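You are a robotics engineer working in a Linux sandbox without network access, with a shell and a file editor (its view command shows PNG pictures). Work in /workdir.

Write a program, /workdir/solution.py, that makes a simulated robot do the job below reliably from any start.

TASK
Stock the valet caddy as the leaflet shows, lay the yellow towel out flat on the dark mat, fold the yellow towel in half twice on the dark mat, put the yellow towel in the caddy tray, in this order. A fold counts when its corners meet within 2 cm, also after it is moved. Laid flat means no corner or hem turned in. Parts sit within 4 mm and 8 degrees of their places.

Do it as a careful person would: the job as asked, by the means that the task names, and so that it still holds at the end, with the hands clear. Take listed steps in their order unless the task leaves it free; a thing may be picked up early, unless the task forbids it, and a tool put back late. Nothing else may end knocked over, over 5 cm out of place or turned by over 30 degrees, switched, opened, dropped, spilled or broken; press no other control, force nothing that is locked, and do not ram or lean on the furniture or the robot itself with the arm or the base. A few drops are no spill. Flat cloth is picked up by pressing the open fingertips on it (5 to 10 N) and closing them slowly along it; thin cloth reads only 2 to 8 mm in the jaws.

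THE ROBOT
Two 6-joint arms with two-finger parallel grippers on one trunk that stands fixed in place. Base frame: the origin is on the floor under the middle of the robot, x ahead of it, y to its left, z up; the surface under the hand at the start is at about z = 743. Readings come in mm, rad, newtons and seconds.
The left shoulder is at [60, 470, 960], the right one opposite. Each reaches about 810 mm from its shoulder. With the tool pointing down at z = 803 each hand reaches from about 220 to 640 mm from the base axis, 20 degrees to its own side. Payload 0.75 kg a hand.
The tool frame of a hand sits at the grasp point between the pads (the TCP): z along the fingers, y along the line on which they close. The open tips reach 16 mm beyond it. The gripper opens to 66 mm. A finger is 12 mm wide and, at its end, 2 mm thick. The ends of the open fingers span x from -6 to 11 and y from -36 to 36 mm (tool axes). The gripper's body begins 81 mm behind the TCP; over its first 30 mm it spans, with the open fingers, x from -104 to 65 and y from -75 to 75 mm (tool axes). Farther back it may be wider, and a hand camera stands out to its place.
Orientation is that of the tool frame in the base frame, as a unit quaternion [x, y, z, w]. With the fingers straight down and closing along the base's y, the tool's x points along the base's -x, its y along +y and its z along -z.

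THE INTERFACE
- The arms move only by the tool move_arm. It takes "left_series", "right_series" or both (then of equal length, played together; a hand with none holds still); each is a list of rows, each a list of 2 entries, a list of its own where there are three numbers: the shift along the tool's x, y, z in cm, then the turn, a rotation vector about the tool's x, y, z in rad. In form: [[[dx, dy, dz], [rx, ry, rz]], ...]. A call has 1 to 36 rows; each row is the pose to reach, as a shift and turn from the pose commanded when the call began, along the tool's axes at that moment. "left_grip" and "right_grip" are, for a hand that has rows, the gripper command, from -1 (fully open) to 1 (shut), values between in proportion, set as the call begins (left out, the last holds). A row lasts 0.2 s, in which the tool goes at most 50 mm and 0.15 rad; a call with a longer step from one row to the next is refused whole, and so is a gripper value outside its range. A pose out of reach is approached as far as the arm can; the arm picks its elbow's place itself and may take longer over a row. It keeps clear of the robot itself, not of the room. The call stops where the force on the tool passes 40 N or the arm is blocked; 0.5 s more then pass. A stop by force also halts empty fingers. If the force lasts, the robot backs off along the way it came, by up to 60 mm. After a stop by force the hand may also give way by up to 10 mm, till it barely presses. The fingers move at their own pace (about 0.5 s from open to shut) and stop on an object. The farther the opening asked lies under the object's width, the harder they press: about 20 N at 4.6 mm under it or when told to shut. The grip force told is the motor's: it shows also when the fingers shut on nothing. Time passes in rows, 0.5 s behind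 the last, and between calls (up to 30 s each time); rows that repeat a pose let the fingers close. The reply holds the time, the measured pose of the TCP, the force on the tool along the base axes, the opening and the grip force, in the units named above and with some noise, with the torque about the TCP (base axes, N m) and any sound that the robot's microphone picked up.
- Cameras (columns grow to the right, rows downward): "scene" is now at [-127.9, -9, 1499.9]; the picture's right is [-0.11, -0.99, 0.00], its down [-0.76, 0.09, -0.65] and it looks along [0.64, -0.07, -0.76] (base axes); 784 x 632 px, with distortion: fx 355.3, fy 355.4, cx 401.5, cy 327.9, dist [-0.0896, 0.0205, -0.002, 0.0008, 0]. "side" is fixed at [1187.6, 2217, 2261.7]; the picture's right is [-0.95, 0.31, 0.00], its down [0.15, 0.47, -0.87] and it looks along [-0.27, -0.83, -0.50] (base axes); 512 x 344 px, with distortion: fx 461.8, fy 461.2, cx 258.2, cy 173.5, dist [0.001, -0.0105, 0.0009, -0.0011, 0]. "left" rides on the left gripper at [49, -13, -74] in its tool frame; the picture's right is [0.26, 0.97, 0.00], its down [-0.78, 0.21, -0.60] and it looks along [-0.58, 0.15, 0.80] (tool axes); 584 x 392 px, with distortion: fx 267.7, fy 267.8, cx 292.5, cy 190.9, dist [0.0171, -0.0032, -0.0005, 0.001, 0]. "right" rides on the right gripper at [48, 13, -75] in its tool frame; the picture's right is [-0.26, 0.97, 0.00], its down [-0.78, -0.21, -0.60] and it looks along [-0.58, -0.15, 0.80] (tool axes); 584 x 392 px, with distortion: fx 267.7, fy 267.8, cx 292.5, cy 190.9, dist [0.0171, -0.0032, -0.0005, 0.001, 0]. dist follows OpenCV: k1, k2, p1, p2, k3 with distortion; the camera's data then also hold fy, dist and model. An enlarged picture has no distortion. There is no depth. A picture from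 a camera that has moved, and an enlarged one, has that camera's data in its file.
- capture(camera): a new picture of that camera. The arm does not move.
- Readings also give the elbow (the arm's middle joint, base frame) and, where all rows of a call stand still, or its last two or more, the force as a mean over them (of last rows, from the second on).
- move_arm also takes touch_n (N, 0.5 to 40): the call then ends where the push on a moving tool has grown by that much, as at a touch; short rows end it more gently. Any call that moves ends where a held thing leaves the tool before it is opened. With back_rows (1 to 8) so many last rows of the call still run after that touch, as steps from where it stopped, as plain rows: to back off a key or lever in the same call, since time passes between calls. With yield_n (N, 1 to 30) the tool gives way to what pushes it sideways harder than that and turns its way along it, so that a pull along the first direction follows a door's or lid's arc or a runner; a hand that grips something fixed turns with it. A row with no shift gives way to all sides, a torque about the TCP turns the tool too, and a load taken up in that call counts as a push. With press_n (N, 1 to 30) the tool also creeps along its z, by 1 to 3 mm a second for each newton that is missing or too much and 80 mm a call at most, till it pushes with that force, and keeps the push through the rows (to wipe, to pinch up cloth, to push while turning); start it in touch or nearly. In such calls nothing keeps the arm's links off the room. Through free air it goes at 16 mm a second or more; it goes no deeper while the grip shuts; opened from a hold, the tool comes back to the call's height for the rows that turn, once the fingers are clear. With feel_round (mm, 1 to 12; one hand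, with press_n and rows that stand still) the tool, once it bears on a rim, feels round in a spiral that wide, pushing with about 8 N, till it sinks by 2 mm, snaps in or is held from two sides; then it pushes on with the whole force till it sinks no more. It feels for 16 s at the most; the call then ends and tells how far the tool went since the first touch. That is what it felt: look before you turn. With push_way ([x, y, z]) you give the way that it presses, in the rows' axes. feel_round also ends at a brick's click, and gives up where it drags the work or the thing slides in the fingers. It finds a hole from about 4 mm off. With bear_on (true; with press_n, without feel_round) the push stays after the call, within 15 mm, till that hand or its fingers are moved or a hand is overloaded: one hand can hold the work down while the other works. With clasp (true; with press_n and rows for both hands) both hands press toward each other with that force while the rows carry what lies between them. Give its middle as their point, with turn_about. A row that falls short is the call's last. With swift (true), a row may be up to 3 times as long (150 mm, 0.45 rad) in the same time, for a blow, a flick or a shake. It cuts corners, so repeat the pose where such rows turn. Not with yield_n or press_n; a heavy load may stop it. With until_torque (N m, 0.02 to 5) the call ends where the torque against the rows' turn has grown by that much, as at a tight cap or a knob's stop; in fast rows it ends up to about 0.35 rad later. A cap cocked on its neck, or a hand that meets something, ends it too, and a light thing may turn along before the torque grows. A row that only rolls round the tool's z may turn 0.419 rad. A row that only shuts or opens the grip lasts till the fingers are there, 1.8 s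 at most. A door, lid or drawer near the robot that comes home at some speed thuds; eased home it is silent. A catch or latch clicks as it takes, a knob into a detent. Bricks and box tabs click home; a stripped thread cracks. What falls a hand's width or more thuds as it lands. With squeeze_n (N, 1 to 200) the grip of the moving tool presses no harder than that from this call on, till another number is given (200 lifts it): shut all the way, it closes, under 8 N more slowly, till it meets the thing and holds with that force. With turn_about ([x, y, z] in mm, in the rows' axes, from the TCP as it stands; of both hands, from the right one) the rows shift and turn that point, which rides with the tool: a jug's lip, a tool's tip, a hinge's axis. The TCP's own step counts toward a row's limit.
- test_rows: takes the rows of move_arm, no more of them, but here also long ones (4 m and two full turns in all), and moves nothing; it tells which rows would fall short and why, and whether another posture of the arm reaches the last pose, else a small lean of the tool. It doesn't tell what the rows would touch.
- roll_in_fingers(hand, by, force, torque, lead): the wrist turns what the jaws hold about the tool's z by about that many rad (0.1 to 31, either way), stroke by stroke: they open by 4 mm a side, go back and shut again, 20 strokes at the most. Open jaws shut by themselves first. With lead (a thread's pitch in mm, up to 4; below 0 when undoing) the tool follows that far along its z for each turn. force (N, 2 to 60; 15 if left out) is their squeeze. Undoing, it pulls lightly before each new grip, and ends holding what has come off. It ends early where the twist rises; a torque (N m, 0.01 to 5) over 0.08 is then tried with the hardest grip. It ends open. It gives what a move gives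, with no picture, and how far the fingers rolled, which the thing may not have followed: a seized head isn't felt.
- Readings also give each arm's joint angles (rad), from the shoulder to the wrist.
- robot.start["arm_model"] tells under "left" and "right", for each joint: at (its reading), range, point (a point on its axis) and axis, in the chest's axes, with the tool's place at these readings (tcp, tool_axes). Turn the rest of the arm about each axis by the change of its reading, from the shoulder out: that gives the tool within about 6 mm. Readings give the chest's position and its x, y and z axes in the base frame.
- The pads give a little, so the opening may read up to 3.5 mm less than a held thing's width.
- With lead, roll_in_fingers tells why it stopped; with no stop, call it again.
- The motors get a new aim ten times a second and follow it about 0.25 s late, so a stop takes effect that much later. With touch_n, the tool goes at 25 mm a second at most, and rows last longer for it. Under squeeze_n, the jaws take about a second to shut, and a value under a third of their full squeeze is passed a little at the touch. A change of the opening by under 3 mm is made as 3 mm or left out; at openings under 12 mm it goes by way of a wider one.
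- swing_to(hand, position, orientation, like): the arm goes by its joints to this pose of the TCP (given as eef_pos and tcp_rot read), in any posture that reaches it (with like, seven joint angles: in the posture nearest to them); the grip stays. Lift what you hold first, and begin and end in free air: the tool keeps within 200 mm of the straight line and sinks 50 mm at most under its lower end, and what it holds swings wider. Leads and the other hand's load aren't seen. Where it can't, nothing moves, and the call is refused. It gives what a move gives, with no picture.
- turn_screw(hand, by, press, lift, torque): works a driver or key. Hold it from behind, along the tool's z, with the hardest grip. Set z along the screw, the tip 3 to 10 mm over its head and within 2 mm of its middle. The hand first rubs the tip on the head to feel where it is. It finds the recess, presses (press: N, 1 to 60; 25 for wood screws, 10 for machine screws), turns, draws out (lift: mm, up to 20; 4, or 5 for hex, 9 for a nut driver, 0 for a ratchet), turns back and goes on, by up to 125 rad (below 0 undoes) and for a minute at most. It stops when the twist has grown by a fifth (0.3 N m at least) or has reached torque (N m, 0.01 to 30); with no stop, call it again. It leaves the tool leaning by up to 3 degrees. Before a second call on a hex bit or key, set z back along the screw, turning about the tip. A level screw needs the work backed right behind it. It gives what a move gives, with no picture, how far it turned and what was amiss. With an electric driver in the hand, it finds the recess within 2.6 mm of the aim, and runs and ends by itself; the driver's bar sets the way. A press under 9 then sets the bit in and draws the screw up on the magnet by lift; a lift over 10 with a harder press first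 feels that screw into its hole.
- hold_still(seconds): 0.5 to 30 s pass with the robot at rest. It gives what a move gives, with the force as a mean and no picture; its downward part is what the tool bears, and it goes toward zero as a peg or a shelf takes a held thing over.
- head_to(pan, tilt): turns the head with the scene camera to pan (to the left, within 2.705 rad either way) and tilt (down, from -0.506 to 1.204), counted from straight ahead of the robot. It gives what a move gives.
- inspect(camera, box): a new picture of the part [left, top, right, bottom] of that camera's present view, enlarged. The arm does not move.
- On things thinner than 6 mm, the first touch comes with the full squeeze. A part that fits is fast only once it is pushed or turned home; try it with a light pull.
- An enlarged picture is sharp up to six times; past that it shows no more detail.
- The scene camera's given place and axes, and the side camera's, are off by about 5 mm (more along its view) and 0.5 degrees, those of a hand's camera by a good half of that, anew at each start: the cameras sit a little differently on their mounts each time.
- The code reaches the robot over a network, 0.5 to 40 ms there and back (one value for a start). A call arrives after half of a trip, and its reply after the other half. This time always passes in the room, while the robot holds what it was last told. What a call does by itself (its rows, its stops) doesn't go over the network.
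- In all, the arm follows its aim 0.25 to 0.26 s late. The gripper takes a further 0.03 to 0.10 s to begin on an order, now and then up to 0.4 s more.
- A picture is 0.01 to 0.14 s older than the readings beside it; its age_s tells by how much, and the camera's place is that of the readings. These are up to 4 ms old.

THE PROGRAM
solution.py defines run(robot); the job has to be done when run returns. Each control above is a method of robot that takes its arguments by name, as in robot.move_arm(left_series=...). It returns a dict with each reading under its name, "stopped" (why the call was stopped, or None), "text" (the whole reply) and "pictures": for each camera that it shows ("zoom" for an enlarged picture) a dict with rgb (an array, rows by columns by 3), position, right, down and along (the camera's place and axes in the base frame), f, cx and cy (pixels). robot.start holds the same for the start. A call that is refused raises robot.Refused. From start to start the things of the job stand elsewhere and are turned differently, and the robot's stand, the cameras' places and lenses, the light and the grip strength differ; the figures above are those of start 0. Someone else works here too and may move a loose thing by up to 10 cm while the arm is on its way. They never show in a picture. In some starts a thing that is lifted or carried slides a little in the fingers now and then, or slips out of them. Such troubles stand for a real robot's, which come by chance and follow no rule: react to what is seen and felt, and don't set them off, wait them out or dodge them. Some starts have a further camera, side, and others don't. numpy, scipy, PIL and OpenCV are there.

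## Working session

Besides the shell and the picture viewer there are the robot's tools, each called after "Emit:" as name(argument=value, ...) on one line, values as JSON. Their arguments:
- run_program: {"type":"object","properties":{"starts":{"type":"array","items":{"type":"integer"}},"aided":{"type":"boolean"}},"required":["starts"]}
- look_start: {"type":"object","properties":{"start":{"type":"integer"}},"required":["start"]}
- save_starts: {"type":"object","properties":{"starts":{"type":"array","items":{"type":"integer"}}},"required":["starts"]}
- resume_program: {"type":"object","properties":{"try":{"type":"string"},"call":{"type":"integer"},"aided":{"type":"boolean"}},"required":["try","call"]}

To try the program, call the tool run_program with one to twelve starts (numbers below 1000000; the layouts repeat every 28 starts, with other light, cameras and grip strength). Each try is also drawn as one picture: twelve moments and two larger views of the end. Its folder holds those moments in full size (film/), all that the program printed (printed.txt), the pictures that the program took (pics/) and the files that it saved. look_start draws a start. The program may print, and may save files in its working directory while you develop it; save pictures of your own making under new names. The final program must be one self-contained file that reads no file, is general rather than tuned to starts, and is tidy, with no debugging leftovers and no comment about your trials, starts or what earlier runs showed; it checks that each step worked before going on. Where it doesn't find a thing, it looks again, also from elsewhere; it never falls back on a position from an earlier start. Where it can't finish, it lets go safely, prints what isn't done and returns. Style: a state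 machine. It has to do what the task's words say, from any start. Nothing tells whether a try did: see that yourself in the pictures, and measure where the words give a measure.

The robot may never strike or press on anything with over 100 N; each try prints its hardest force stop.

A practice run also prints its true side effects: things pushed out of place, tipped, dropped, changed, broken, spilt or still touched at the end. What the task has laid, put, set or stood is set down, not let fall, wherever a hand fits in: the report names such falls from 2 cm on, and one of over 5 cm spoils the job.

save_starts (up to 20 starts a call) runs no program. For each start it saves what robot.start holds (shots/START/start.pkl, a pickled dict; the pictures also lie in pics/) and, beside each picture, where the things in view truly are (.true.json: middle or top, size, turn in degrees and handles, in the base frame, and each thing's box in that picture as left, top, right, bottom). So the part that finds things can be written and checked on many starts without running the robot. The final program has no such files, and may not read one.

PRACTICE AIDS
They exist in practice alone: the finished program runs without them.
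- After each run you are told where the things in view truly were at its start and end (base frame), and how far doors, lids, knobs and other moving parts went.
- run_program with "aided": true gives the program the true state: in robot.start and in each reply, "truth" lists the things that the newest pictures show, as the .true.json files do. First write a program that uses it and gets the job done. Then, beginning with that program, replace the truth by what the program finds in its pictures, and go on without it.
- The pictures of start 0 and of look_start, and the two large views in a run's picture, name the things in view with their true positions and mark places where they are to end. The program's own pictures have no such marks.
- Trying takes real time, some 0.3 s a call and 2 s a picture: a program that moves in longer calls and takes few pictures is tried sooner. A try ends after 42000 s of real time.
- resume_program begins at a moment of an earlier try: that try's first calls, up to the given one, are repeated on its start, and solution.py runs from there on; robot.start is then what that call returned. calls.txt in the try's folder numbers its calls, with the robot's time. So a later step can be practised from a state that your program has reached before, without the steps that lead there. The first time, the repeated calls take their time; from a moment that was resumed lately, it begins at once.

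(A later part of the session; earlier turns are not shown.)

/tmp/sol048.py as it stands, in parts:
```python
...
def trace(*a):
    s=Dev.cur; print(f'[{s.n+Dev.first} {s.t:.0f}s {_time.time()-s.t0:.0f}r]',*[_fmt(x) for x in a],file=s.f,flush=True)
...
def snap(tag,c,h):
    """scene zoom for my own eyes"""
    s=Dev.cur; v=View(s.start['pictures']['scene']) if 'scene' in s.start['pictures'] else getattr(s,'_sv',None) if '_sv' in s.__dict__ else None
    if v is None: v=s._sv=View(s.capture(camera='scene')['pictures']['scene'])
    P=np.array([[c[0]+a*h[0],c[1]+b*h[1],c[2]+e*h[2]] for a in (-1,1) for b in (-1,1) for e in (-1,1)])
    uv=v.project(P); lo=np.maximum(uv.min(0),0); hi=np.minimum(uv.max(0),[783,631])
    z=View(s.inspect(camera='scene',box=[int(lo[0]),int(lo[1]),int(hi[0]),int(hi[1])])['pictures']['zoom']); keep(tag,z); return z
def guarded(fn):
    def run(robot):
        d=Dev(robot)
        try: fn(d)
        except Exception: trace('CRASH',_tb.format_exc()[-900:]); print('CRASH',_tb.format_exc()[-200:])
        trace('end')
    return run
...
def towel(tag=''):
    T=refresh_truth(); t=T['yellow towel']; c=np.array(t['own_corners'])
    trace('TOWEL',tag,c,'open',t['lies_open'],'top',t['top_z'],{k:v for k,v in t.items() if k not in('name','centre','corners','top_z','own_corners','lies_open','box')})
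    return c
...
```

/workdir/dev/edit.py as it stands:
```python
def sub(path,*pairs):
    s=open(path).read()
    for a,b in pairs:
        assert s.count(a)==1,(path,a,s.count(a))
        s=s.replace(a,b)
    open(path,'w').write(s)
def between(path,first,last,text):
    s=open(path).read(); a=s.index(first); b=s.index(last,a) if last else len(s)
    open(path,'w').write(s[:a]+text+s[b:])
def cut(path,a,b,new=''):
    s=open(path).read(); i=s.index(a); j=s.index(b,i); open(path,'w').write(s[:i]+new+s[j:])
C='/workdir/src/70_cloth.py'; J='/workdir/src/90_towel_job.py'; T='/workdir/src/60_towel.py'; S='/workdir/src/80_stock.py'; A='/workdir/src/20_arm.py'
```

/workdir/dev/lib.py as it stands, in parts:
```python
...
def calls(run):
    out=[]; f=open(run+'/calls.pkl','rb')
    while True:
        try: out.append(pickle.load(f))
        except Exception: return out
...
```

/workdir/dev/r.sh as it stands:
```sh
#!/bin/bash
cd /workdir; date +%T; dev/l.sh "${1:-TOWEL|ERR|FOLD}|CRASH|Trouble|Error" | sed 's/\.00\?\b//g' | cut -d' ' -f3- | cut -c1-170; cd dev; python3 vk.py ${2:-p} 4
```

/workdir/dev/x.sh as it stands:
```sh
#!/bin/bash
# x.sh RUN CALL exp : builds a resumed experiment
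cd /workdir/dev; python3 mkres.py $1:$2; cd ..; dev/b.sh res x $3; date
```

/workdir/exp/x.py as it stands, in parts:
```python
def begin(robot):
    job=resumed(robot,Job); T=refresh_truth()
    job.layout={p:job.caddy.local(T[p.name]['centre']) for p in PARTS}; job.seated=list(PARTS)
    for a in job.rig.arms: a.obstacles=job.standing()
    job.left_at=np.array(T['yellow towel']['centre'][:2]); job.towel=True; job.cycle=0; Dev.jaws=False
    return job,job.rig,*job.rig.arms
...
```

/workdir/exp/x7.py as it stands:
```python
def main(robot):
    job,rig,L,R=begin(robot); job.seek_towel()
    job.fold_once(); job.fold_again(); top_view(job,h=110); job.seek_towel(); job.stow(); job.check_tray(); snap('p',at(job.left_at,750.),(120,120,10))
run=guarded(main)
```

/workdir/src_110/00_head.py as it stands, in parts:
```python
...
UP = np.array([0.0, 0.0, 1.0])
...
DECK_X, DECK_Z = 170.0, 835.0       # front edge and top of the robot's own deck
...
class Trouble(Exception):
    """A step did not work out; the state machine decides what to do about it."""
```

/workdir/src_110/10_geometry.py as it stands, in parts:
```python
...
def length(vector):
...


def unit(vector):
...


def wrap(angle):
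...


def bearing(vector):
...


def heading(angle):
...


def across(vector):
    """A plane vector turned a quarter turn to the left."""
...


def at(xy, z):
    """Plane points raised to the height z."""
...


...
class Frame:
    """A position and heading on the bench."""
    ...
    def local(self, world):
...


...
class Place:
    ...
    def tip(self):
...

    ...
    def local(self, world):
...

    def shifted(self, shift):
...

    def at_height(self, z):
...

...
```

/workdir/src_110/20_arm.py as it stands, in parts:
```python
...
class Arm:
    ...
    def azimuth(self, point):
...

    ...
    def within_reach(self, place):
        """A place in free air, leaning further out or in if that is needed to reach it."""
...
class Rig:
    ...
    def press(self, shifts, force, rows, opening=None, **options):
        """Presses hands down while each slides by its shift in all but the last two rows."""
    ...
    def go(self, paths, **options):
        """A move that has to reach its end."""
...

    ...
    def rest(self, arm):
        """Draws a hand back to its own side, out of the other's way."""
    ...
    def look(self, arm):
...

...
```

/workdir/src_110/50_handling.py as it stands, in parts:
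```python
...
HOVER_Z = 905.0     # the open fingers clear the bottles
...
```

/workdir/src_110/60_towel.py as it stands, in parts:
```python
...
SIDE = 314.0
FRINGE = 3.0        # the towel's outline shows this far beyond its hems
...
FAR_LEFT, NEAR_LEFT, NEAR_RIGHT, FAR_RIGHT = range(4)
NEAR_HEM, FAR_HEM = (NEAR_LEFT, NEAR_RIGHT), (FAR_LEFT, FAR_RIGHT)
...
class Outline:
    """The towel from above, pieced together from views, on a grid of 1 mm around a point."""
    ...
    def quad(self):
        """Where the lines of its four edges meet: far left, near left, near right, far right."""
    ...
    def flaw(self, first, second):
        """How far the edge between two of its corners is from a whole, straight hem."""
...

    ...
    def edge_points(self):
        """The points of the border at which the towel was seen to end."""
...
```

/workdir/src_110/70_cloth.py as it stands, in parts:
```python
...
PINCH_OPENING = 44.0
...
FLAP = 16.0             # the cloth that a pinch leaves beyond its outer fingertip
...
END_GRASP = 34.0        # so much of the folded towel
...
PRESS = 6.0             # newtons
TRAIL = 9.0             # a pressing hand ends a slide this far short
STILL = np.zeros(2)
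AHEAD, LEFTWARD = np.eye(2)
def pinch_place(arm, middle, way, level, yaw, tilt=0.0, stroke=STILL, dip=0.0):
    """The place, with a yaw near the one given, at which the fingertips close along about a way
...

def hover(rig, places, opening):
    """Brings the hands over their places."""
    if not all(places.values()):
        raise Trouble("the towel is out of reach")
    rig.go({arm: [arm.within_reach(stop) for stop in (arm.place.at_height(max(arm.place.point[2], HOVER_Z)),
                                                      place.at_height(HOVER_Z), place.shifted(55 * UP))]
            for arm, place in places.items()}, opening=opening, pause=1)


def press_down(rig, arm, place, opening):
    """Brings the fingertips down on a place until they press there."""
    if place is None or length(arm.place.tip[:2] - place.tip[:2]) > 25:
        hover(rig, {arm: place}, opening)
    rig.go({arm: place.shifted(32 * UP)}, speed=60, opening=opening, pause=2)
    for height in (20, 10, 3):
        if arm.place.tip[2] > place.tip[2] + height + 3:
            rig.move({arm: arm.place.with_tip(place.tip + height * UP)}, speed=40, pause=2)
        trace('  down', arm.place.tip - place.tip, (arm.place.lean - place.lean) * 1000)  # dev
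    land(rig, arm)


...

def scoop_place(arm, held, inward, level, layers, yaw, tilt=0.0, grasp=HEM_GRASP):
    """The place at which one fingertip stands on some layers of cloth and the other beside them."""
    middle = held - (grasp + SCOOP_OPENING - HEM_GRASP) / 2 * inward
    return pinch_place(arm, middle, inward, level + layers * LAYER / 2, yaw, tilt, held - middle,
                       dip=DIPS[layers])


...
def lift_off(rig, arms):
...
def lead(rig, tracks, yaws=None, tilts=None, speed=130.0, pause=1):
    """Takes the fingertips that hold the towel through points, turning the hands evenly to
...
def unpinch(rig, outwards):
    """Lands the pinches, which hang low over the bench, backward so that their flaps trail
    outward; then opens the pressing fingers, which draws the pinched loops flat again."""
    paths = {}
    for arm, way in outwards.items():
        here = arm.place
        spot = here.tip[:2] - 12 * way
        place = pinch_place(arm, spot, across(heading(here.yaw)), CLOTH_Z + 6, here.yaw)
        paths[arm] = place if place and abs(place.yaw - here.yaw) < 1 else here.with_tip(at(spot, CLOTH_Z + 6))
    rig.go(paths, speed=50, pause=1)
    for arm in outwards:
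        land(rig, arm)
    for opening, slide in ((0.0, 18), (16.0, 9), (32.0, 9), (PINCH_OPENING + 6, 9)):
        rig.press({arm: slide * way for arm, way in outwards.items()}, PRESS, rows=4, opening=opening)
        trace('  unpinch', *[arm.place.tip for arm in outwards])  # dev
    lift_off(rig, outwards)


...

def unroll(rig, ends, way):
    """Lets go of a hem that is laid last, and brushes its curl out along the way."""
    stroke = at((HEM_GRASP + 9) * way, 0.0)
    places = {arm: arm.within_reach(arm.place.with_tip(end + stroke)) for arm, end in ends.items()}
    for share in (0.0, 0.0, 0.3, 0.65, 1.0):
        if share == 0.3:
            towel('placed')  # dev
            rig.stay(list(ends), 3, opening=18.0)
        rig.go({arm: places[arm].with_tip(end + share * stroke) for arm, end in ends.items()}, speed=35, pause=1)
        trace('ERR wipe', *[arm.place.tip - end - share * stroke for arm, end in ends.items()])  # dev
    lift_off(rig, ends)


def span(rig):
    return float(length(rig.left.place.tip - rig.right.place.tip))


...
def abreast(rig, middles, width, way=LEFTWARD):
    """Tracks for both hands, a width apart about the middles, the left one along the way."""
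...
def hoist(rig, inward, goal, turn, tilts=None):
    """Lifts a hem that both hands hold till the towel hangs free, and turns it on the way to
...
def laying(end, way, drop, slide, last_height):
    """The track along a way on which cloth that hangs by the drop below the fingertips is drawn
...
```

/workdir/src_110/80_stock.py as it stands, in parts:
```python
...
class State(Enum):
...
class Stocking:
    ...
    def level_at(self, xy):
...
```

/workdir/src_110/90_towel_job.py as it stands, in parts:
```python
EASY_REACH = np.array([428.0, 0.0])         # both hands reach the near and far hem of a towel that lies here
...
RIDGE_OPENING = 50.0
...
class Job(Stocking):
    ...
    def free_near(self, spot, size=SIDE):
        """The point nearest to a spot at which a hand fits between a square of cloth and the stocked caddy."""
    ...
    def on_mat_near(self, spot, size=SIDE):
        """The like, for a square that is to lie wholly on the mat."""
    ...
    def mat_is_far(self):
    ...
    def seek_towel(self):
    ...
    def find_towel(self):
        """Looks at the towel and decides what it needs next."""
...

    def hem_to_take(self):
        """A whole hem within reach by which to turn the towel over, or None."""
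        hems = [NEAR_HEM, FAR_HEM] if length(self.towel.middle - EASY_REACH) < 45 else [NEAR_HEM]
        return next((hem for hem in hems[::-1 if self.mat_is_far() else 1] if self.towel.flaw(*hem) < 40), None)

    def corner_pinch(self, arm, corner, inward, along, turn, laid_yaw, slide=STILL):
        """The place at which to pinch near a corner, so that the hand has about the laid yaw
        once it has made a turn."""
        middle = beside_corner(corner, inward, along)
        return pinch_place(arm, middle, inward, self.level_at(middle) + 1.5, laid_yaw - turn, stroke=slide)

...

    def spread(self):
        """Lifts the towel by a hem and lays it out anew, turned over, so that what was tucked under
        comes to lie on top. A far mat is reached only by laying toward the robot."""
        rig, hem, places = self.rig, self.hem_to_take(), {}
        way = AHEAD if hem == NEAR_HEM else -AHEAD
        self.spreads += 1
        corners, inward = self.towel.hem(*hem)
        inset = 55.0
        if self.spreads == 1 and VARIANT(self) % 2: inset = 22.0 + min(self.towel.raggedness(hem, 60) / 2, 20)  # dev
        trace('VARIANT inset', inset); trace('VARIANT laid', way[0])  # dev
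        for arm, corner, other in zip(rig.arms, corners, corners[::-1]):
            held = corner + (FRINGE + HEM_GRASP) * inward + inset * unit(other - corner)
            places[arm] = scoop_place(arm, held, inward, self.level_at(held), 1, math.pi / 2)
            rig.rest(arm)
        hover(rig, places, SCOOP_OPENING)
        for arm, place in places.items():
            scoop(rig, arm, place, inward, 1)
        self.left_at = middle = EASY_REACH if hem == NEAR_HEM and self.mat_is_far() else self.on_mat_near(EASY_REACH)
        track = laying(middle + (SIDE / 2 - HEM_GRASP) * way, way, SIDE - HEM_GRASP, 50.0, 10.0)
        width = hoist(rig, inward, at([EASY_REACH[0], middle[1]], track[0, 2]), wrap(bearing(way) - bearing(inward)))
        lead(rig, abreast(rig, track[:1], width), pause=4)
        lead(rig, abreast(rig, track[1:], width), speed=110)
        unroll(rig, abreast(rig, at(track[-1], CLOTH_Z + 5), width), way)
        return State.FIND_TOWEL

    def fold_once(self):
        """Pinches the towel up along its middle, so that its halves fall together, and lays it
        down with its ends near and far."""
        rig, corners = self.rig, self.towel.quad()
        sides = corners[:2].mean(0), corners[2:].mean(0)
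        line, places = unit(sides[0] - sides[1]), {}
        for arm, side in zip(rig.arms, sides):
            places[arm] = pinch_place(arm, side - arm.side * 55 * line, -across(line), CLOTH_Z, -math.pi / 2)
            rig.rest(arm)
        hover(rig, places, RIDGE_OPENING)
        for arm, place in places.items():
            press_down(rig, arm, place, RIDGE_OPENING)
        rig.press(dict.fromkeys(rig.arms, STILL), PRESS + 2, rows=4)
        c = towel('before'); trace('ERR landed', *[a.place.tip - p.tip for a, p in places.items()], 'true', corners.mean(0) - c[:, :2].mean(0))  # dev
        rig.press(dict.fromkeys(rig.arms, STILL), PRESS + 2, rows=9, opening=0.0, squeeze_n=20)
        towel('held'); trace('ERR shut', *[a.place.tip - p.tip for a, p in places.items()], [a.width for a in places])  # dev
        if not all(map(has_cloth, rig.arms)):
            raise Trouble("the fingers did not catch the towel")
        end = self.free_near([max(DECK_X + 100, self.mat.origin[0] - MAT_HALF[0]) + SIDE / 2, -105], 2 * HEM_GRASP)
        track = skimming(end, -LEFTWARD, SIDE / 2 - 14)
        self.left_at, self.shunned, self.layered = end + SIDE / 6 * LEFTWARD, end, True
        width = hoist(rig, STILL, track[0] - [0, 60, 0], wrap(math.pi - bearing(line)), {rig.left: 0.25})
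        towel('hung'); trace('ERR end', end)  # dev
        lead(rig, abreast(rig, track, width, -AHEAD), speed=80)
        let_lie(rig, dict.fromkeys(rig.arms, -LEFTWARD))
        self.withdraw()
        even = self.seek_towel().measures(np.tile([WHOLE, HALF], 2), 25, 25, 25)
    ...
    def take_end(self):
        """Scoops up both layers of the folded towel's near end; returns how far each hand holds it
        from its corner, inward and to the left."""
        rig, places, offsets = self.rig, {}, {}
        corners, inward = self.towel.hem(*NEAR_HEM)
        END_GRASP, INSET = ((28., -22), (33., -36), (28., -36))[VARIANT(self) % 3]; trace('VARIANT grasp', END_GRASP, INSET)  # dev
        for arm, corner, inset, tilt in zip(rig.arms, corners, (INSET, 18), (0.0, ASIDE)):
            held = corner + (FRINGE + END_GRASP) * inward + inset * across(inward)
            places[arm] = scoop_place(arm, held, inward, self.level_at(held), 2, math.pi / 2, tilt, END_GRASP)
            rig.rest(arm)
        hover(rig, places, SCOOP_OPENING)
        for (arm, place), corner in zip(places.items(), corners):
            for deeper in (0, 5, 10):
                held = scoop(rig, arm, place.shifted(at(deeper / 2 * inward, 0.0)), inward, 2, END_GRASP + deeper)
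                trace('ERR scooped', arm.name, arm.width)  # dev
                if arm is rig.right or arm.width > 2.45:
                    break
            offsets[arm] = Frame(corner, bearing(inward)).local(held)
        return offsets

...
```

```bash
cd /workdir; cat > /tmp/e.py <<'EOF'
import sys; sys.path.insert(0,'dev')
from edit import *
cut(J,'    def hem_to_take(self):','    def corner_pinch(','''    def hem_to_take(self):
        """The better of the near and far hem, if it is fairly whole and within reach."""
        flaws = {NEAR_HEM: self.towel.flaw(*NEAR_HEM)}
        if length(self.towel.quad()[FAR_LEFT] - self.rig.left.shoulder[:2]) < 680:
            flaws[FAR_HEM] = self.towel.flaw(*FAR_HEM) + 12 * self.mat_is_far()
        trace('hems', *flaws.values())  # dev
        return min(flaws, key=flaws.get) if min(flaws.values()) < 40 else None

''')
cut(J,'    def spread(self):','        end = self.free_near([max(DECK_X + 100','''    def spread(self):
        """Lifts the towel by a hem and lays it out anew, so that the other hem trails flat. A far
        mat is reached only with the near hem."""
        rig, hem = self.rig, self.hem_to_take()
        way = AHEAD if hem == FAR_HEM else -AHEAD
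        self.spreads += 1
        corners, inward = self.towel.hem(*hem)
        inset, depth = 55.0, FLAP + PINCH_OPENING / 2
        inset, depth = self.knobs(); trace('VARIANT inset', inset, depth); trace('VARIANT laid', way[0])  # dev
        middles = [corner + (FRINGE + depth) * inward + inset * unit(other - corner) for corner, other in (corners, corners[::-1])]
        pinch_together(rig, self.ridge_places(middles, inward), PINCH_OPENING)
        self.left_at = middle = EASY_REACH if hem == FAR_HEM and self.mat_is_far() else self.on_mat_near(EASY_REACH)
        drop = SIDE - depth - 16
        track = laying(middle + (drop - SIDE / 2) * way, way, drop - 6, 60.0, depth - 16)
        width = hoist(rig, inward, at([EASY_REACH[0], middle[1]], track[0, 2]), wrap(bearing(-way) - bearing(inward)))
        lead(rig, abreast(rig, track[:1], width), pause=4)
        lead(rig, abreast(rig, track[1:], width), speed=110)
        towel('placed'); self.shot()  # dev
        unpinch(rig, dict.fromkeys(rig.arms, way))
        return State.FIND_TOWEL

    def ridge_places(self, middles, way):
        """For each hand, the place at which its fingertips close along a way on a point."""
        return {arm: pinch_place(arm, middle, way, self.level_at(middle) + 1.5, -math.pi / 2)
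                for arm, middle in zip(self.rig.arms, middles)}

    def midway(self, arm, guess, way):
        """The point near a guess that a hovering hand sees halfway between two hems."""
        edges = Frame(guess, bearing(way)).local(Outline([self.rig.look(arm)], guess, 250).edge_points())
        hems = [edges[(side * edges[:, 0] > 120) & (np.abs(edges[:, 1]) < 40), 0] for side in (1, -1)]
        trace('ERR midway', guess, [len(h) for h in hems], [np.median(h) for h in hems if len(h)])  # dev
        return guess + sum(map(np.median, hems)) / 2 * way if min(map(len, hems)) > 10 else guess

    def fold_once(self):
        """Pinches the towel up along its middle, so that its halves fall together, and lays it
        down with its ends near and far."""
        rig, corners = self.rig, self.towel.quad()
        sides = corners[:2].mean(0), corners[2:].mean(0)
        line = unit(sides[0] - sides[1])
        middles = [side - arm.side * 55 * line for arm, side in zip(rig.arms, sides)]
        for arm in rig.arms:
            rig.rest(arm)
        hover(rig, self.ridge_places(middles, across(line)), 0.0, 125.0)
        middles = [self.midway(arm, middle, across(line)) for arm, middle in zip(rig.arms, middles)]
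        c = towel('before'); trace('ERR true', np.mean(middles, 0) - c[:, :2].mean(0), corners.mean(0) - c[:, :2].mean(0))  # dev
        pinch_together(rig, self.ridge_places(middles, across(line)), RIDGE_OPENING)
''')
sub(C,('''def hover(rig, places, opening):
    """Brings the hands over their places."""
    if not all(places.values()):
        raise Trouble("the towel is out of reach")
    rig.go({arm: [arm.within_reach(stop) for stop in (arm.place.at_height(max(arm.place.point[2], HOVER_Z)),
                                                      place.at_height(HOVER_Z), place.shifted(55 * UP))]
''','''def hover(rig, places, opening, height=55.0):
    """Brings the hands over their places, unless they are there."""
    if not all(places.values()):
        raise Trouble("the towel is out of reach")
    if all(length(arm.place.tip[:2] - place.tip[:2]) < 25 and abs(arm.place.yaw - place.yaw) < 0.3 for arm, place in places.items()):
        return
    for arm in list(places) * (len(places) - 1):
        rig.rest(arm)
    rig.go({arm: [arm.within_reach(stop) for stop in (arm.place.at_height(max(arm.place.point[2], HOVER_Z)),
                                                      place.at_height(HOVER_Z), place.shifted(height * UP))]
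'''),
('''    if place is None or length(arm.place.tip[:2] - place.tip[:2]) > 25:
        hover(rig, {arm: place}, opening)
''','''    hover(rig, {arm: place}, opening)
    place = place.shifted(at(-CREEP * heading(arm.azimuth(place.tip)), 0.0))
'''),
('''TRAIL = 9.0 ''','''CREEP = 2.0             # a hand lands this much farther from its shoulder than it came down
TRAIL = 9.0 '''),
('''def scoop_place(''','''def pinch_together(rig, places, opening):
    """Pinches the cloth up with both hands at once."""
    hover(rig, places, opening)
    for arm, place in places.items():
        press_down(rig, arm, place, opening)
    rig.press(dict.fromkeys(places, STILL), PRESS + 2, rows=4)
    trace('ERR landed', *[a.place.tip - p.tip for a, p in places.items()])  # dev
    rig.press(dict.fromkeys(places, STILL), PRESS + 2, rows=9, opening=0.0, squeeze_n=20)
    trace('ERR shut', *[a.place.tip - p.tip for a, p in places.items()], [a.width for a in places])  # dev
    if not all(map(has_cloth, places)):
        rig.press(dict.fromkeys(places, STILL), PRESS, rows=5, opening=opening)
        lift_off(rig, places)
        raise Trouble("the fingers did not catch the towel")


def scoop_place('''),
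('CLOTH_Z + 6, here.yaw)','CLOTH_Z + 6, here.yaw, stroke=40 * way)'))
cut(C,'def unroll(','def span(','')
sub(J,('''tilt, END_GRASP)
            rig.rest(arm)
''','''tilt, END_GRASP)
'''))
open('exp/x7.py','w').write('''Job.shot=lambda j: snap('p',at(j.left_at,760.),(190,190,20))
def main(robot):
    job,rig,L,R=begin(robot); job.seek_towel()
    for hem,k in ((FAR_HEM,(55.,38.)),(NEAR_HEM,(55.,38.))):
        job.hem_to_take=lambda:hem; job.knobs=lambda:k
        job.spread(); job.find_towel(); job.shot()
    job.fold_once()
run=guarded(main)
''')
EOF
python3 /tmp/e.py; cat exp/x.py | cut -c1-200; dev/x.sh 094_start230 456 x7
```

```text
def begin(robot):
    job=resumed(robot,Job); T=refresh_truth()
    job.layout={p:job.caddy.local(T[p.name]['centre']) for p in PARTS}; job.seated=list(PARTS)
    for a in job.rig.arms: a.obstacles=job.standing()
    job.left_at=np.array(T['yellow towel']['centre'][:2]); job.towel=True; job.cycle=0; Dev.jaws=False
    return job,job.rig,*job.rig.arms
def VARIANT(job): return 0
def top_view(job,tag='end',h=180):
    job.rig.go({a:a.within_reach(Place(at([300,330*a.side],950.),a.place.yaw)) for a in job.rig.arms})
    c=towel(tag); trace('FOLD',fold_dist(c)); T=Dev.cur.T['yellow towel']; snap('p',at(np.array(T['centre']),750.),(h,h,10))
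def examine(*a): pass
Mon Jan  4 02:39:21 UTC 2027
```

```bash
cd /workdir; grep -n "TROUBLE\|== SEAT\|caddy moved\|RESULT" runs/110_start257/log.txt | cut -d: -f2- | cut -c1-150 | head -60; grep -h "TROUBLE" runs/110_start26[12]/log.txt runs/110_start256/log.txt | cut -c1-150 | head -14; sed -n '/^def measure_caddy/,/^def [a-z_]*(/p' src/40_kit.py
```

```text
[69 121s 140r] == SEAT_PART
[81 145s 172r]   caddy moved [-0.24,0.08] 0.96
[92 159s 191r] RESULT orange [-1.3,126.4] 808.00 0 [531.00,-583.00,760.00]
[111 188s 229r] == SEAT_PART
[124 216s 266r]   caddy moved [2.11,-1.2] 10.44
[137 233s 291r] RESULT red [65.9,127.1] 808.00 0 [531.00,-583.00,760.00]
[157 267s 338r] == SEAT_PART
[169 292s 372r]   caddy moved [-2.4,1.08] -14.46
[178 304s 389r] RESULT blue [-68.5,125.7] 808.00 0 [531.00,-583.00,760.00]
[195 327s 418r] == SEAT_PART
[207 351s 451r]   caddy moved [0.83,-0.36] 9.48
[216 362s 466r] RESULT white [-26.5,69.3] 790.00 0 [531.00,-583.00,760.00]
[235 388s 498r] == SEAT_PART
[247 412s 530r]   caddy moved [0.48,-1.16] 6.96
[257 426s 550r] RESULT purple [76.3,69.2] 790.00 0 [531.00,-583.00,760.00]
[277 454s 585r] == SEAT_PART
[289 478s 614r]   caddy moved [-0.11,0.57] -1.98
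[298 489s 628r] RESULT green [25.2,68.8] 790.00 0 [531.00,-583.00,760.00]
[316 513s 654r] == SEAT_PART
[319 521s 662r] TROUBLE the touch-up paint stick is not where it was
[349 569s 717r] == SEAT_PART
[351 574s 723r] TROUBLE the touch-up paint stick is not where it was
[382 647s 798r] == SEAT_PART
[384 654s 805r] TROUBLE the touch-up paint stick is not where it was
[415 721s 877r] == SEAT_PART
[417 726s 881r] TROUBLE the touch-up paint stick is not where it was
[447 803s 962r] == SEAT_PART
[449 809s 967r] TROUBLE the touch-up paint stick is not where it was
[479 884s 1047r] == SEAT_PART
[481 890s 1053r] TROUBLE the touch-up paint stick is not where it was
[513 971s 1134r] == SEAT_PART
[515 979s 1142r] TROUBLE the touch-up paint stick is not where it was
[545 1022s 1191r] == SEAT_PART
[547 1028s 1195r] TROUBLE the touch-up paint stick is not where it was
[577 1074s 1240r] == SEAT_PART
[579 1079s 1245r] TROUBLE the touch-up paint stick is not where it was
[610 1151s 1315r] == SEAT_PART
[612 1157s 1322r] TROUBLE the touch-up paint stick is not where it was
[643 1224s 1392r] == SEAT_PART
[645 1228s 1397r] TROUBLE the touch-up paint stick is not where it was
[675 1306s 1478r] == SEAT_PART
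[677 1312s 1484r] TROUBLE the touch-up paint stick is not where it was
[707 1386s 1563r] == SEAT_PART
[718 1409s 1590r]   caddy moved [0.34,-0.12] 0.84
[728 1422s 1607r] RESULT black [-77.0,68.0] 790.00 0 [531.00,-583.00,760.00]
[1159 2211s 3777r] TROUBLE the left hand does not reach [342. -27. 834.]
[600 1034s 2203r] TROUBLE a move ended early: a hand fell short
[831 1510s 3438r] TROUBLE a move ended early: a hand fell short
[1008 1866s 4448r] TROUBLE a move ended early: a hand fell short
[1096 2041s 4856r] TROUBLE a move ended early: a hand fell short
[69 111s 142r] TROUBLE not all parts are to be seen
[634 1113s 2180r] TROUBLE the towel is not to be seen whole
[356 570s 730r] TROUBLE the touch-up paint stick does not stand in its hole
[566 964s 1836r] TROUBLE a move ended early: a hand fell short
[817 1459s 3116r] TROUBLE the left hand does not reach [427.  19. 940.]
[817 1459s 3116r] TROUBLE letting go the left hand does not reach [354.  89. 808.]
[828 1484s 3165r] TROUBLE the towel is out of reach
[831 1505s 3201r] TROUBLE the towel is out of reach
[838 1544s 3251r] TROUBLE the towel is out of reach
[847 1582s 3305r] TROUBLE the towel is out of reach
def measure_caddy(view, caddy, filled=()):
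    """The caddy's frame, refined on the block's outline and its empty holes; None if they do
    not show."""
    edges = [line(BLOCK[i - 1], BLOCK[i], 24) for i in range(4)]
    for shape, holes in HOLES.items():
        edges += [hole + ring(shape.radius + HOLE_PLAY) for hole in holes
                  if not any(length(hole - other) < 1 for other in filled)]
    edges = np.concatenate(edges)

    def moved(values):
        block = Frame(caddy.world(BLOCK.mean(0)) + values[:2], caddy.yaw + values[2])
        return Frame(block.world(-BLOCK.mean(0)), block.yaw)

    values, contrast = fit_edges(view, lambda values: at(moved(values).world(edges), BLOCK_Z), [8, 8, 0.06])
    trace('caddy contrast', contrast)  # dev
    return moved(values) if contrast > 0.22 else None


def caddy_drawings(view):
```

Emit:
resume_program(try="094_start230", call=456, aided=true)

```text
start 230: the program ran to its end; ended at 811 s after 44 calls; force stops 0; side effects: none; picture: runs/111_start230/film.png
truly, at the start (base frame, mm): valet caddy middle [467.0, -399.0, 760.0], turned -69.0 degrees; glass cleaner bottle middle [425.0, 508.0, 800.0], turned -137.0 degrees; wax bottle middle [380.0, 303.0, 800.0], turned -114.0 degrees; wheel cleaner bottle middle [337.0, 534.0, 800.0], turned 111.0 degrees; touch-up paint stick middle [298.0, 329.0, 782.0], turned 84.0 degrees; lacquer stick middle [251.0, 454.0, 782.0], turned -164.0 degrees; door seal stick middle [250.0, 288.0, 782.0], turned 157.0 degrees; lock oil stick middle [332.0, 416.0, 782.0], turned 85.0 degrees; yellow towel middle [593.0, 409.0, 760.0], its own corners [[589.0, 421.0, 743.0], [666.0, 361.0, 750.0], [615.0, 404.0, 771.0], [452.0, 466.0, 741.0]], 27% lying open; dark mat top [435.0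, 40.0, 743.0], turned -90.0 degrees; caddy tray top [411.0, -420.0, 744.0], turned -69.0 degrees; valet leaflet middle [758.0, -6.0, 873.0], turned -88.0 degrees
truly, at the end (base frame, mm): valet caddy middle [467.0, -399.0, 760.0], turned -69.0 degrees; glass cleaner bottle middle [562.0, -290.0, 808.0], turned -54.0 degrees; wax bottle middle [585.0, -354.0, 808.0], turned 159.0 degrees; wheel cleaner bottle middle [609.0, -419.0, 808.0], turned 43.0 degrees; touch-up paint stick middle [503.0, -303.0, 790.0], turned 38.0 degrees; lacquer stick middle [521.0, -351.0, 790.0], turned 162.0 degrees; door seal stick middle [540.0, -400.0, 790.0], turned 164.0 degrees; lock oil stick middle [557.0, -446.0, 790.0], turned 32.0 degrees; yellow towel middle [426.0, 2.0, 746.0], its own corners [[541.0, 155.0, 744.0], [543.0, -136.0, 744.0], [275.0, -154.0, 744.0], [277.0, 161.0, 744.0]], 87% lying open; dark mat top [435.0, 40.0, 743.0], turned -90.0 degrees; caddy tray top [411.0, -420.0, 744.0], turned -69.0 degrees; valet leaflet middle [758.0, -6.0, 873.0], turned -88.0 degrees
CRASH ^^^^^^^^^^^^^^^^^^^^^^^^^^^^^^^^^^^^^^^^^^^^^^^^^^^
  File "solution.py", line 497, in go
    raise Trouble(f"a move ended early: {stopped}")
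<run_path>.Trouble: a move ended early: a hand fell short
```

```bash
cd /workdir; dev/r.sh "TOWEL|ERR|FOLD|measures"; cat src/50_handling.py
```

```text
02:43:45
111_start230
ERR landed [1.9,1.45,0.48] [-0.2,-1.65,-1.57]
ERR shut [5.9,-0.7,0.7] [2.47,-0.39,-1.21] [1.90,2.20]
TOWEL placed [[529,162,744],[546,-138,751],[260,-152,744],[262,161,744]] open 0.87 top 776
CRASH Traceback (most recent call last):
  raise Trouble(f"a move ended early: {stopped}")
move ended early: a hand fell short
# ---------------------------------------------------------------- handling the parts

HOVER_Z = 905.0     # the open fingers clear the bottles


def hand_points(opening):
    """Points on the fingers, the camera and the gripper's body, in the tool's axes."""
    points = []
    for (z0, xs0, ys0), (z1, xs1, ys1) in zip(FINGER_SECTIONS, FINGER_SECTIONS[1:]):
        for share in np.linspace(0, 1, 5):
            xs, ys = (np.add(a, share * np.subtract(b, a)) for a, b in ((xs0, xs1), (ys0, ys1)))
            points += [[x, side * (opening / 2 + y), z0 + share * (z1 - z0)] for side in (1, -1)
                       for x in np.linspace(*xs, 3) for y in np.linspace(*ys, 3)]
    points += [[x, y, -62] for x in (35, 55, 75) for y in (-35, 0, 35)]
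    points += [[x, y, -81] for x in np.linspace(-104, 65, 9) for y in np.linspace(-75, 75, 7)]
    return np.array(points + [[-104, y, z] for y in (-25, 0, 25) for z in (-105, -130, -150)])


def clearance(place, opening, standing):
    """How far the hand at a place stays from the robot's deck and the standing parts."""
    points, body = place.world(hand_points(opening)), place.world(BODY_POINTS)
    gaps = [np.maximum(body[:, 0] - DECK_X, body[:, 2] - DECK_Z) - 10]
    for shape, foot in standing:
        apart, above = length(points[:, :2] - foot[:2]), points[:, 2] - foot[2]
        gaps += [np.maximum(apart - shape.radius, above - shape.height + shape.cap),
                 np.maximum(apart - shape.top_radius, above - shape.height)]
    return np.concatenate(gaps).min()


@dataclass
class Load:
    """How an upright part sits in the fingers: its foot in the tool's axes, and how far the
    tool leans along its heading."""
    part: Part
    foot: np.ndarray
    pitch: float

    @classmethod
    def planned(cls, part, pitch):
        return cls(part, part.shape.grip * np.array([math.sin(pitch), 0.0, math.cos(pitch)]), pitch)

    @property
    def shape(self):
        return self.part.shape

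    @property
    def axis(self):
        return -np.array([math.sin(self.pitch), 0.0, math.cos(self.pitch)])

    @property
    def opening(self):
        return 2 * self.shape.radius + 11

    def place(self, foot, yaw):
        """The tool's place with the part upright on this foot."""
        place = Place(np.zeros(3), yaw, self.pitch * heading(yaw))
        return place.shifted(foot - place.world(self.foot))


def ranked_grips(arm, loads, foot, standing):
    """Pairs of load and tool place for a part standing on this foot, the best first."""
    found = []
    for load, roll in itertools.product(loads, np.arange(-2.6, 2.61, 0.13)):
        place = load.place(foot, arm.azimuth(foot) + roll)
        gap = clearance(place, load.opening, standing)
        found.append((min(gap, 8) + 0.3 * min(gap, 25) - 20 * abs(load.pitch) - 0.7 * abs(roll), load, place))
    spare = at(10 * heading(arm.azimuth(foot)), 50.0)
    for _, load, place in sorted(found, key=lambda entry: -entry[0]):
        if arm.reaches(place, place.shifted(spare)):
            yield load, place


def best_grip(rig, arm, loads, foot, standing):
    for load, place in itertools.islice(ranked_grips(arm, loads, foot, standing), 60):
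        if foot[0] > DECK_X + 90 or rig.allows(arm, place.shifted([-4.0, 0.0, 0.0])):
            trace('  grip gap', clearance(place, load.opening, standing), 'pitch', load.pitch, 'roll', place.yaw - arm.azimuth(foot))  # dev
            return load, place
    raise Trouble(f"the {arm.name} hand does not reach {np.round(foot)}")


def grips(part):
    return [Load.planned(part, pitch) for pitch in (0.0, 0.12, -0.12, 0.25, -0.25, 0.4, -0.4)]


def measure_held(view, tool, load, play):
    """The load as the hand's picture shows it, however far it has slid along its axis and
    within some play across it; None if the part's edges do not show."""
    def changed(values, slide):
        foot = load.foot - (slide + values[3]) * load.axis + [values[0], values[2], 0.0]
        return replace(load, foot=foot, pitch=load.pitch + (values[0] - values[1]) / load.shape.height)

    def edges(moved):
        return part_edges(load.shape, tool.world(moved.foot), tool.axes @ moved.axis, view.origin)

    spans = [play, 2.5, play / 3, 3.5]
    fits = [(*fit_edges(view, lambda values: edges(changed(values, slide)), spans, load.part.colour), slide)
            for slide in (0, 6, -6, 12, 18, 24, 30, 36)]
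    values, contrast, slide = max(fits, key=lambda fit: fit[1] * (1 - 0.005 * abs(fit[2])))
    trace('  held', values, slide, contrast)  # dev
    return replace(changed(values, slide), pitch=load.pitch) if contrast > 0.2 else None


def felt_load(arm):
    """The load as the fingers' opening tells it: as it was, slid down to its cap, or gone."""
    load, shape = arm.load, arm.load.shape
    if abs(arm.width - 2 * shape.radius) < 7:
        return load
    if abs(arm.width - 2 * shape.top_radius) < 6:
        slide = max(shape.height - shape.cap + load.foot @ load.axis, 0.0)
        return replace(load, foot=load.foot - slide * load.axis)
    return None


def feel_load(arm):
    arm.load = felt_load(arm)
    if arm.load is None:
        raise Trouble("a part is not in the fingers")


def check_load(rig, arm, play=1.2):
    """Makes sure that the part is still in the fingers, and takes in how it sits there."""
    feel_load(arm)
    view = rig.look(arm)
    keep('held', view, tool=arm.place, load=(arm.load.foot, arm.load.pitch, arm.load.shape.height), part=arm.load.part.name)  # dev
    arm.load = measure_held(view, arm.place, arm.load, play) or arm.load
    return view


def pick_up(rig, arm, part, foot, loads, standing):
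    """Takes an upright part, after a close look for it, and lifts it a little."""
    for _ in range(3):
        load, place = best_grip(rig, arm, loads, foot, standing)
        hover = arm.within_reach(place.at_height(HOVER_Z))
        rig.travel(arm, hover, height=HOVER_Z + 30, opening=load.opening, pause=2)
        view = rig.look(arm)
        xy, sure = find_parts([view], [part], foot[:2] - 110, foot[:2] + 110)[part]
        keep('hover', view, part=part.name, foot=foot)  # dev
        seen = measure_standing(view, part, at(xy, foot[2])) if sure > 0.35 else None
        trace(part.colour, 'seen', sure, xy - foot[:2], None if seen is None else seen - foot)  # dev
        if seen is None:
            break
        moved, foot = length(seen - foot), seen
        if moved < 15:
            return grasp(rig, arm, load, foot, place.yaw)
    raise Trouble(f"the {part.name} is not where it was")


def grasp(rig, arm, load, foot, yaw):
    place = load.place(foot, yaw)
    above = place.at_height(foot[2] + load.shape.height + TIP + 10)
    rig.go({arm: above}, speed=80, pause=3)
    rig.settle(arm, above, within=2.0)
    if rig.move({arm: place}, touch_n=14, pause=2) and arm.place.point[2] > place.point[2] + 8:
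        rig.go({arm: above}, speed=80)
        raise Trouble("the fingers met something on the way down")
    rig.settle(arm, place, within=2.0, tries=2)
    rig.stay([arm], 3, opening=0.0)
    up = UP @ arm.place.axes
    arm.load = Load(load.part, arm.place.local(foot) * [1, 0, 1], math.atan2(-up[0], -up[2]))
    trace('  shut', arm.width, arm.place.local(foot), up * 1000)  # dev
    rig.move({arm: arm.load.place(foot + 25 * UP, yaw)}, speed=80, pause=1)
    check_load(rig, arm, play=4.0)


def carry(rig, arm, foot, yaw, standing, lowest=BENCH_Z + 25):
    """Brings the held part's foot to a point, as low as the standing parts allow."""
    load, here = arm.load, arm.place
    start = here.world(load.foot)
    shares = np.linspace(0, 1, 40)
    track = start + shares[:, None] * (foot - start)
    level = max(lowest, start[2], foot[2])
    for level in np.arange(level, BENCH_Z + 165, 15):
        places = [load.place(at(point, level), here.yaw + share * (yaw - here.yaw))
                  for point, share in zip(track, shares)]
        if (all(clearance(place, arm.width, standing) > 25 for place in places)
                and np.all(track[:, 0] > DECK_X + load.shape.radius + 20)
                and all(level > other[2] + shape.height + 22
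                        or length(track[:, :2] - other[:2]).min() > shape.radius + load.shape.radius + 25
                        for shape, other in standing)):
            break
    path = [arm.within_reach(load.place(at(start, level), here.yaw)),
            arm.within_reach(load.place(at(foot, level), yaw)), load.place(foot, yaw)]
    trace('  carry at', level)  # dev
    for goal, speed in zip(path, (100, 180, 80)):
        goal = goal.shifted(goal.axes @ (load.foot - arm.load.foot))
        if length(goal.point - arm.place.point) > 6:
            stopped = rig.move({arm: goal}, speed=speed, pause=2)
            feel_load(arm)
            if stopped:
                raise Trouble(f"a carry ended early: {stopped}")


def release(rig, arm):
    """Opens a little and draws the fingers straight up off the part."""
    load, arm.load = arm.load, None
    rig.stay([arm], 3, opening=load.opening - 2)
    here = arm.place
    rise = here.world(load.foot)[2] + load.shape.height + TIP + 15 - here.point[2]
    rig.go({arm: here.shifted(0.4 * rise * UP)}, speed=50)
    rig.go({arm: arm.within_reach(here.shifted(rise * UP))}, speed=100)
    rig.go({arm: arm.within_reach(here.at_height(HOVER_Z + 30))})


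def set_down(rig, arm, spot, standing):
    """Stands the held part on a spot and lets go; returns its foot."""
    yaw = best_grip(rig, arm, [arm.load], spot, standing)[1].yaw
    carry(rig, arm, spot + 30 * UP, yaw, standing)
    check_load(rig, arm)
    rig.go({arm: arm.load.place(spot + 10 * UP, yaw)}, speed=50, pause=1)
    for _ in range(3):
        rig.move({arm: arm.load.place(spot - 3 * UP, yaw)}, touch_n=12, pause=2)
        foot = arm.place.world(arm.load.foot)
        trace('  set', foot - spot, arm.force)  # dev
        if foot[2] < spot[2] + 3:
            break
    release(rig, arm)
    return at(foot, spot[2])


def sink_into(rig, arm, hole, yaw):
    """Lowers the held part into a hole; tells whether it went in and down to the bottom."""
    load, rim = arm.load, at(hole, BLOCK_Z)
    for height in (12, 6):
        rig.go({arm: load.place(rim + height * UP, yaw)}, speed=40, pause=3)
    rig.settle(arm, load.place(rim + 6 * UP, yaw), load.foot, within=0.8, tries=4)
    here = arm.place
    stopped = rig.move({arm: here.shifted(rim - 9 * UP - here.world(load.foot))}, touch_n=14, pause=2)
    trace('  enter', bool(stopped), arm.place.world(load.foot) - rim, arm.force)  # dev
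    if arm.place.world(load.foot)[2] > BLOCK_Z - 4.5:
        return False
    for _ in range(3):
        stopped = rig.move({arm: load.place(at(hole, HOLE_Z), yaw)}, touch_n=14, pause=2)
        trace('  sink', bool(stopped), arm.place.world(load.foot) - rim, arm.force)  # dev
        if arm.place.world(load.foot)[2] < HOLE_Z + 6:
            break
    return arm.place.world(load.foot)[2] < HOLE_Z + 14
```

View /workdir/view/a.png

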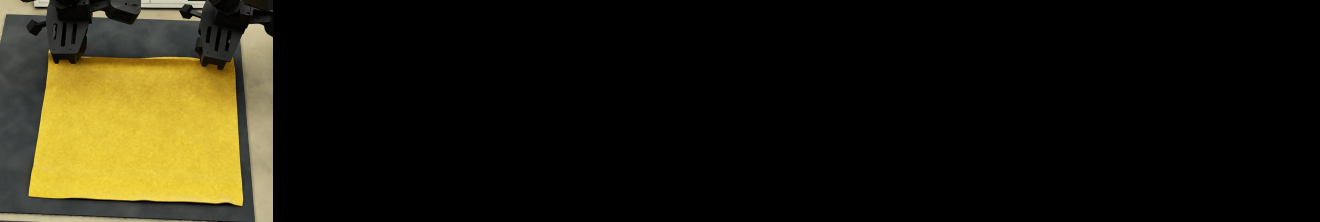

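```bash
cd /workdir; tail -32 runs/111_start230/log.txt | cut -c1-260; cd dev; python3 - <<'EOF'
from lib import *
c=calls('/workdir/runs/111_start230')
for x in c[-2:]: print(x[3]['text'][:900]); print(x[2].get('left_series')[-1],x[2].get('right_series')[-1])
c=calls('/workdir/runs/110_start261')
x=c[600]; print(x[3]['text'][:600])
EOF
```

```text
[489 794s 145r]   pressed [523.2,109.3,762.6] [2.3,-0.7,1.0]
[490 795s 151r]   pressed [524.7,108.2,749.8] [-2.4,1.0,5.3]
[491 797s 157r]   pressed [525.0,107.8,749.5] [-5.1,4.2,9.7]
[492 799s 163r]   pressed [522.2,-102.7,761.8] [-0.2,-0.3,1.3]
[493 800s 168r]   pressed [524.3,-101.9,748.0] [-1.7,-0.8,2.4]
[494 802s 175r]   pressed [525.5,-100.9,746.6] [-7.4,-5.0,9.5]
[495 804s 182r]   pressed [525.5,-100.9,746.6] [-8.8,-6.9,8.4]
[496 805s 188r]   unpinch [537.0,102.2,749.3] [538.3,-96.6,746.8]
[497 807s 194r]   unpinch [545.7,102.9,748.8] [546.4,-95.9,746.2]
[498 808s 197r]   unpinch [555.7,103.5,749.1] [555.4,-95.6,746.6]
[499 810s 200r]   unpinch [564.6,103.8,749.4] [564.5,-96.3,747.0]
[500 811s 203r] CRASH Traceback (most recent call last):
  File "solution.py", line 2393, in run
    try: fn(d)
         ~~^^^
  File "solution.py", line 2450, in main
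    job.spread(); job.find_towel(); job.shot()
    ~~~~~~~~~~^^
  File "solution.py", line 2165, in spread
    unpinch(rig, dict.fromkeys(rig.arms, way))
    ~~~~~~~^^^^^^^^^^^^^^^^^^^^^^^^^^^^^^^^^^^
  File "solution.py", line 1669, in unpinch
    lift_off(rig, outwards)
    ~~~~~~~~^^^^^^^^^^^^^^^
  File "solution.py", line 1613, in lift_off
    rig.go({arm: arm.within_reach(arm.place.shifted(50 * UP)) for arm in arms}, speed=70)
    ~~~~~~^^^^^^^^^^^^^^^^^^^^^^^^^^^^^^^^^^^^^^^^^^^^^^^^^^^^^^^^^^^^^^^^^^^^^^^^^^^^^^^
  File "solution.py", line 497, in go
    raise Trouble(f"a move ended early: {stopped}")
<run_path>.Trouble: a move ended early: a hand fell short

[500 811s 203r] end
time: 809.7
left_eef_pos: [563.9, 108.7, 763.9]
left_tcp_rot: [0.682, 0.704, -0.127, 0.153]
left_contact_force: [-17.6, 7.9, 9.8]
left_mean force: [-17.48, 8.21, 10.13]
left_torque: [-0.02, 0.08, 0.03]
left_width: 51.1
left_grip_force: 2.8
left_joint angles: [0.52, 1.059, 0.0, 0.876, 0.384, 0.998, -1.196]
left_elbow: [312.0, 325.2, 1055.0]
right_eef_pos: [558.2, -98.4, 756.9]
right_tcp_rot: [0.735, 0.662, 0.133, -0.067]
right_contact_force: [-16.9, -9.1, 9.2]
right_mean force: [-17.01, -9.7, 9.5]
right_torque: [0.16, 0.15, 0.02]
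right_width: 50.2
right_grip_force: 2.0
right_joint angles: [0.586, 1.068, 0.0, 0.859, 0.208, 0.979, 2.164]
right_elbow: [303.2, -308.8, 1051.9]
left joints allow a turn about the tool's z of: [1.745, -4.189]
right joints allow a turn about the tool's z of: [0.873, -5.236]
chest position: [-0.4, -0.2, 959.9]
chest axes: [[1.0, 0.0, 0.0005], [0.0, 1.0, 0.0], [-0.0
[[-0.020602447568172488, 0.8989089382711116, 0.03922065591628895], [0, 0, 0]] [[0.07797642259351466, 0.8918918918918918, 0.09191588925218223], [0, 0, 0]]
time: 811.1
left_eef_pos: [562.5, 117.2, 783.1]
left_tcp_rot: [0.681, 0.709, -0.127, 0.129]
left_contact_force: [-0.8, 0.7, -3.3]
left_torque: [-0.14, -0.17, 0.07]
left_width: 50.5
left_grip_force: 0.0
left_joint angles: [0.513, 1.038, 0.0, 0.841, 0.349, 1.094, -1.152]
left_elbow: [312.1, 328.1, 1060.9]
right_eef_pos: [557.2, -108.4, 777.3]
right_tcp_rot: [0.741, 0.659, 0.109, -0.063]
right_contact_force: [0.0, 0.1, -4.4]
right_torque: [0.1, -0.12, -0.01]
right_width: 49.6
right_grip_force: 0.0
right_joint angles: [0.578, 1.038, 0.0, 0.84, 0.18, 1.07, 2.192]
right_elbow: [302.0, -312.0, 1061.0]
left joints allow a turn about the tool's z of: [1.92, -4.189]
right joints allow a turn about the tool's z of: [0.873, -5.236]
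chest position: [-0.0, -0.2, 959.9]
chest axes: [[1.0, 0.0, 0.0], [0.0, 1.0, 0.0], [0.0, 0.0, 1.0]]
head pan, tilt: [0.045, 1.045]
[[-2.2291688295400265, 0.36947567453929697, -5.071817820447473], [-0.004360496487094448, -0.00027357357621884303, 0.0008899063920721745]] [[1.6250471811291392, 0.7294977721761422, -5.253991187331248], [-0.009667998416064609, -0.0019581075101712457, 0.008370410816270567]]
time: 1033.5
left_eef_pos: [595.2, 145.4, 815.2]
left_tcp_rot: [-0.69, 0.705, -0.161, 0.041]
left_contact_force: [-1.6, 0.4, -4.8]
left_torque: [-0.19, -0.15, -0.01]
left_width: 18.4
left_grip_force: 0.1
left_joint angles: [0.545, 0.918, 0.0, 0.96, 0.0, 0.929, 2.094]
left_elbow: [294.8, 327.9, 1094.9]
right_eef_pos: [593.1, -82.2, 799.7]
right_tcp_rot: [-0.655, 0.695, -0.027, 0.296]
right_contact_force: [4.5, 3.0, -3.8]
right_torque: [-0.06, 0.16, 0.01]
right_width: 17.6
right_grip_force: 0.0
right_joint angles: [0.621, 0.923, 0.0, 1.091, 0.047, 0.525, -0.923]
right_elbow: [284.0, -310.2, 1093
```

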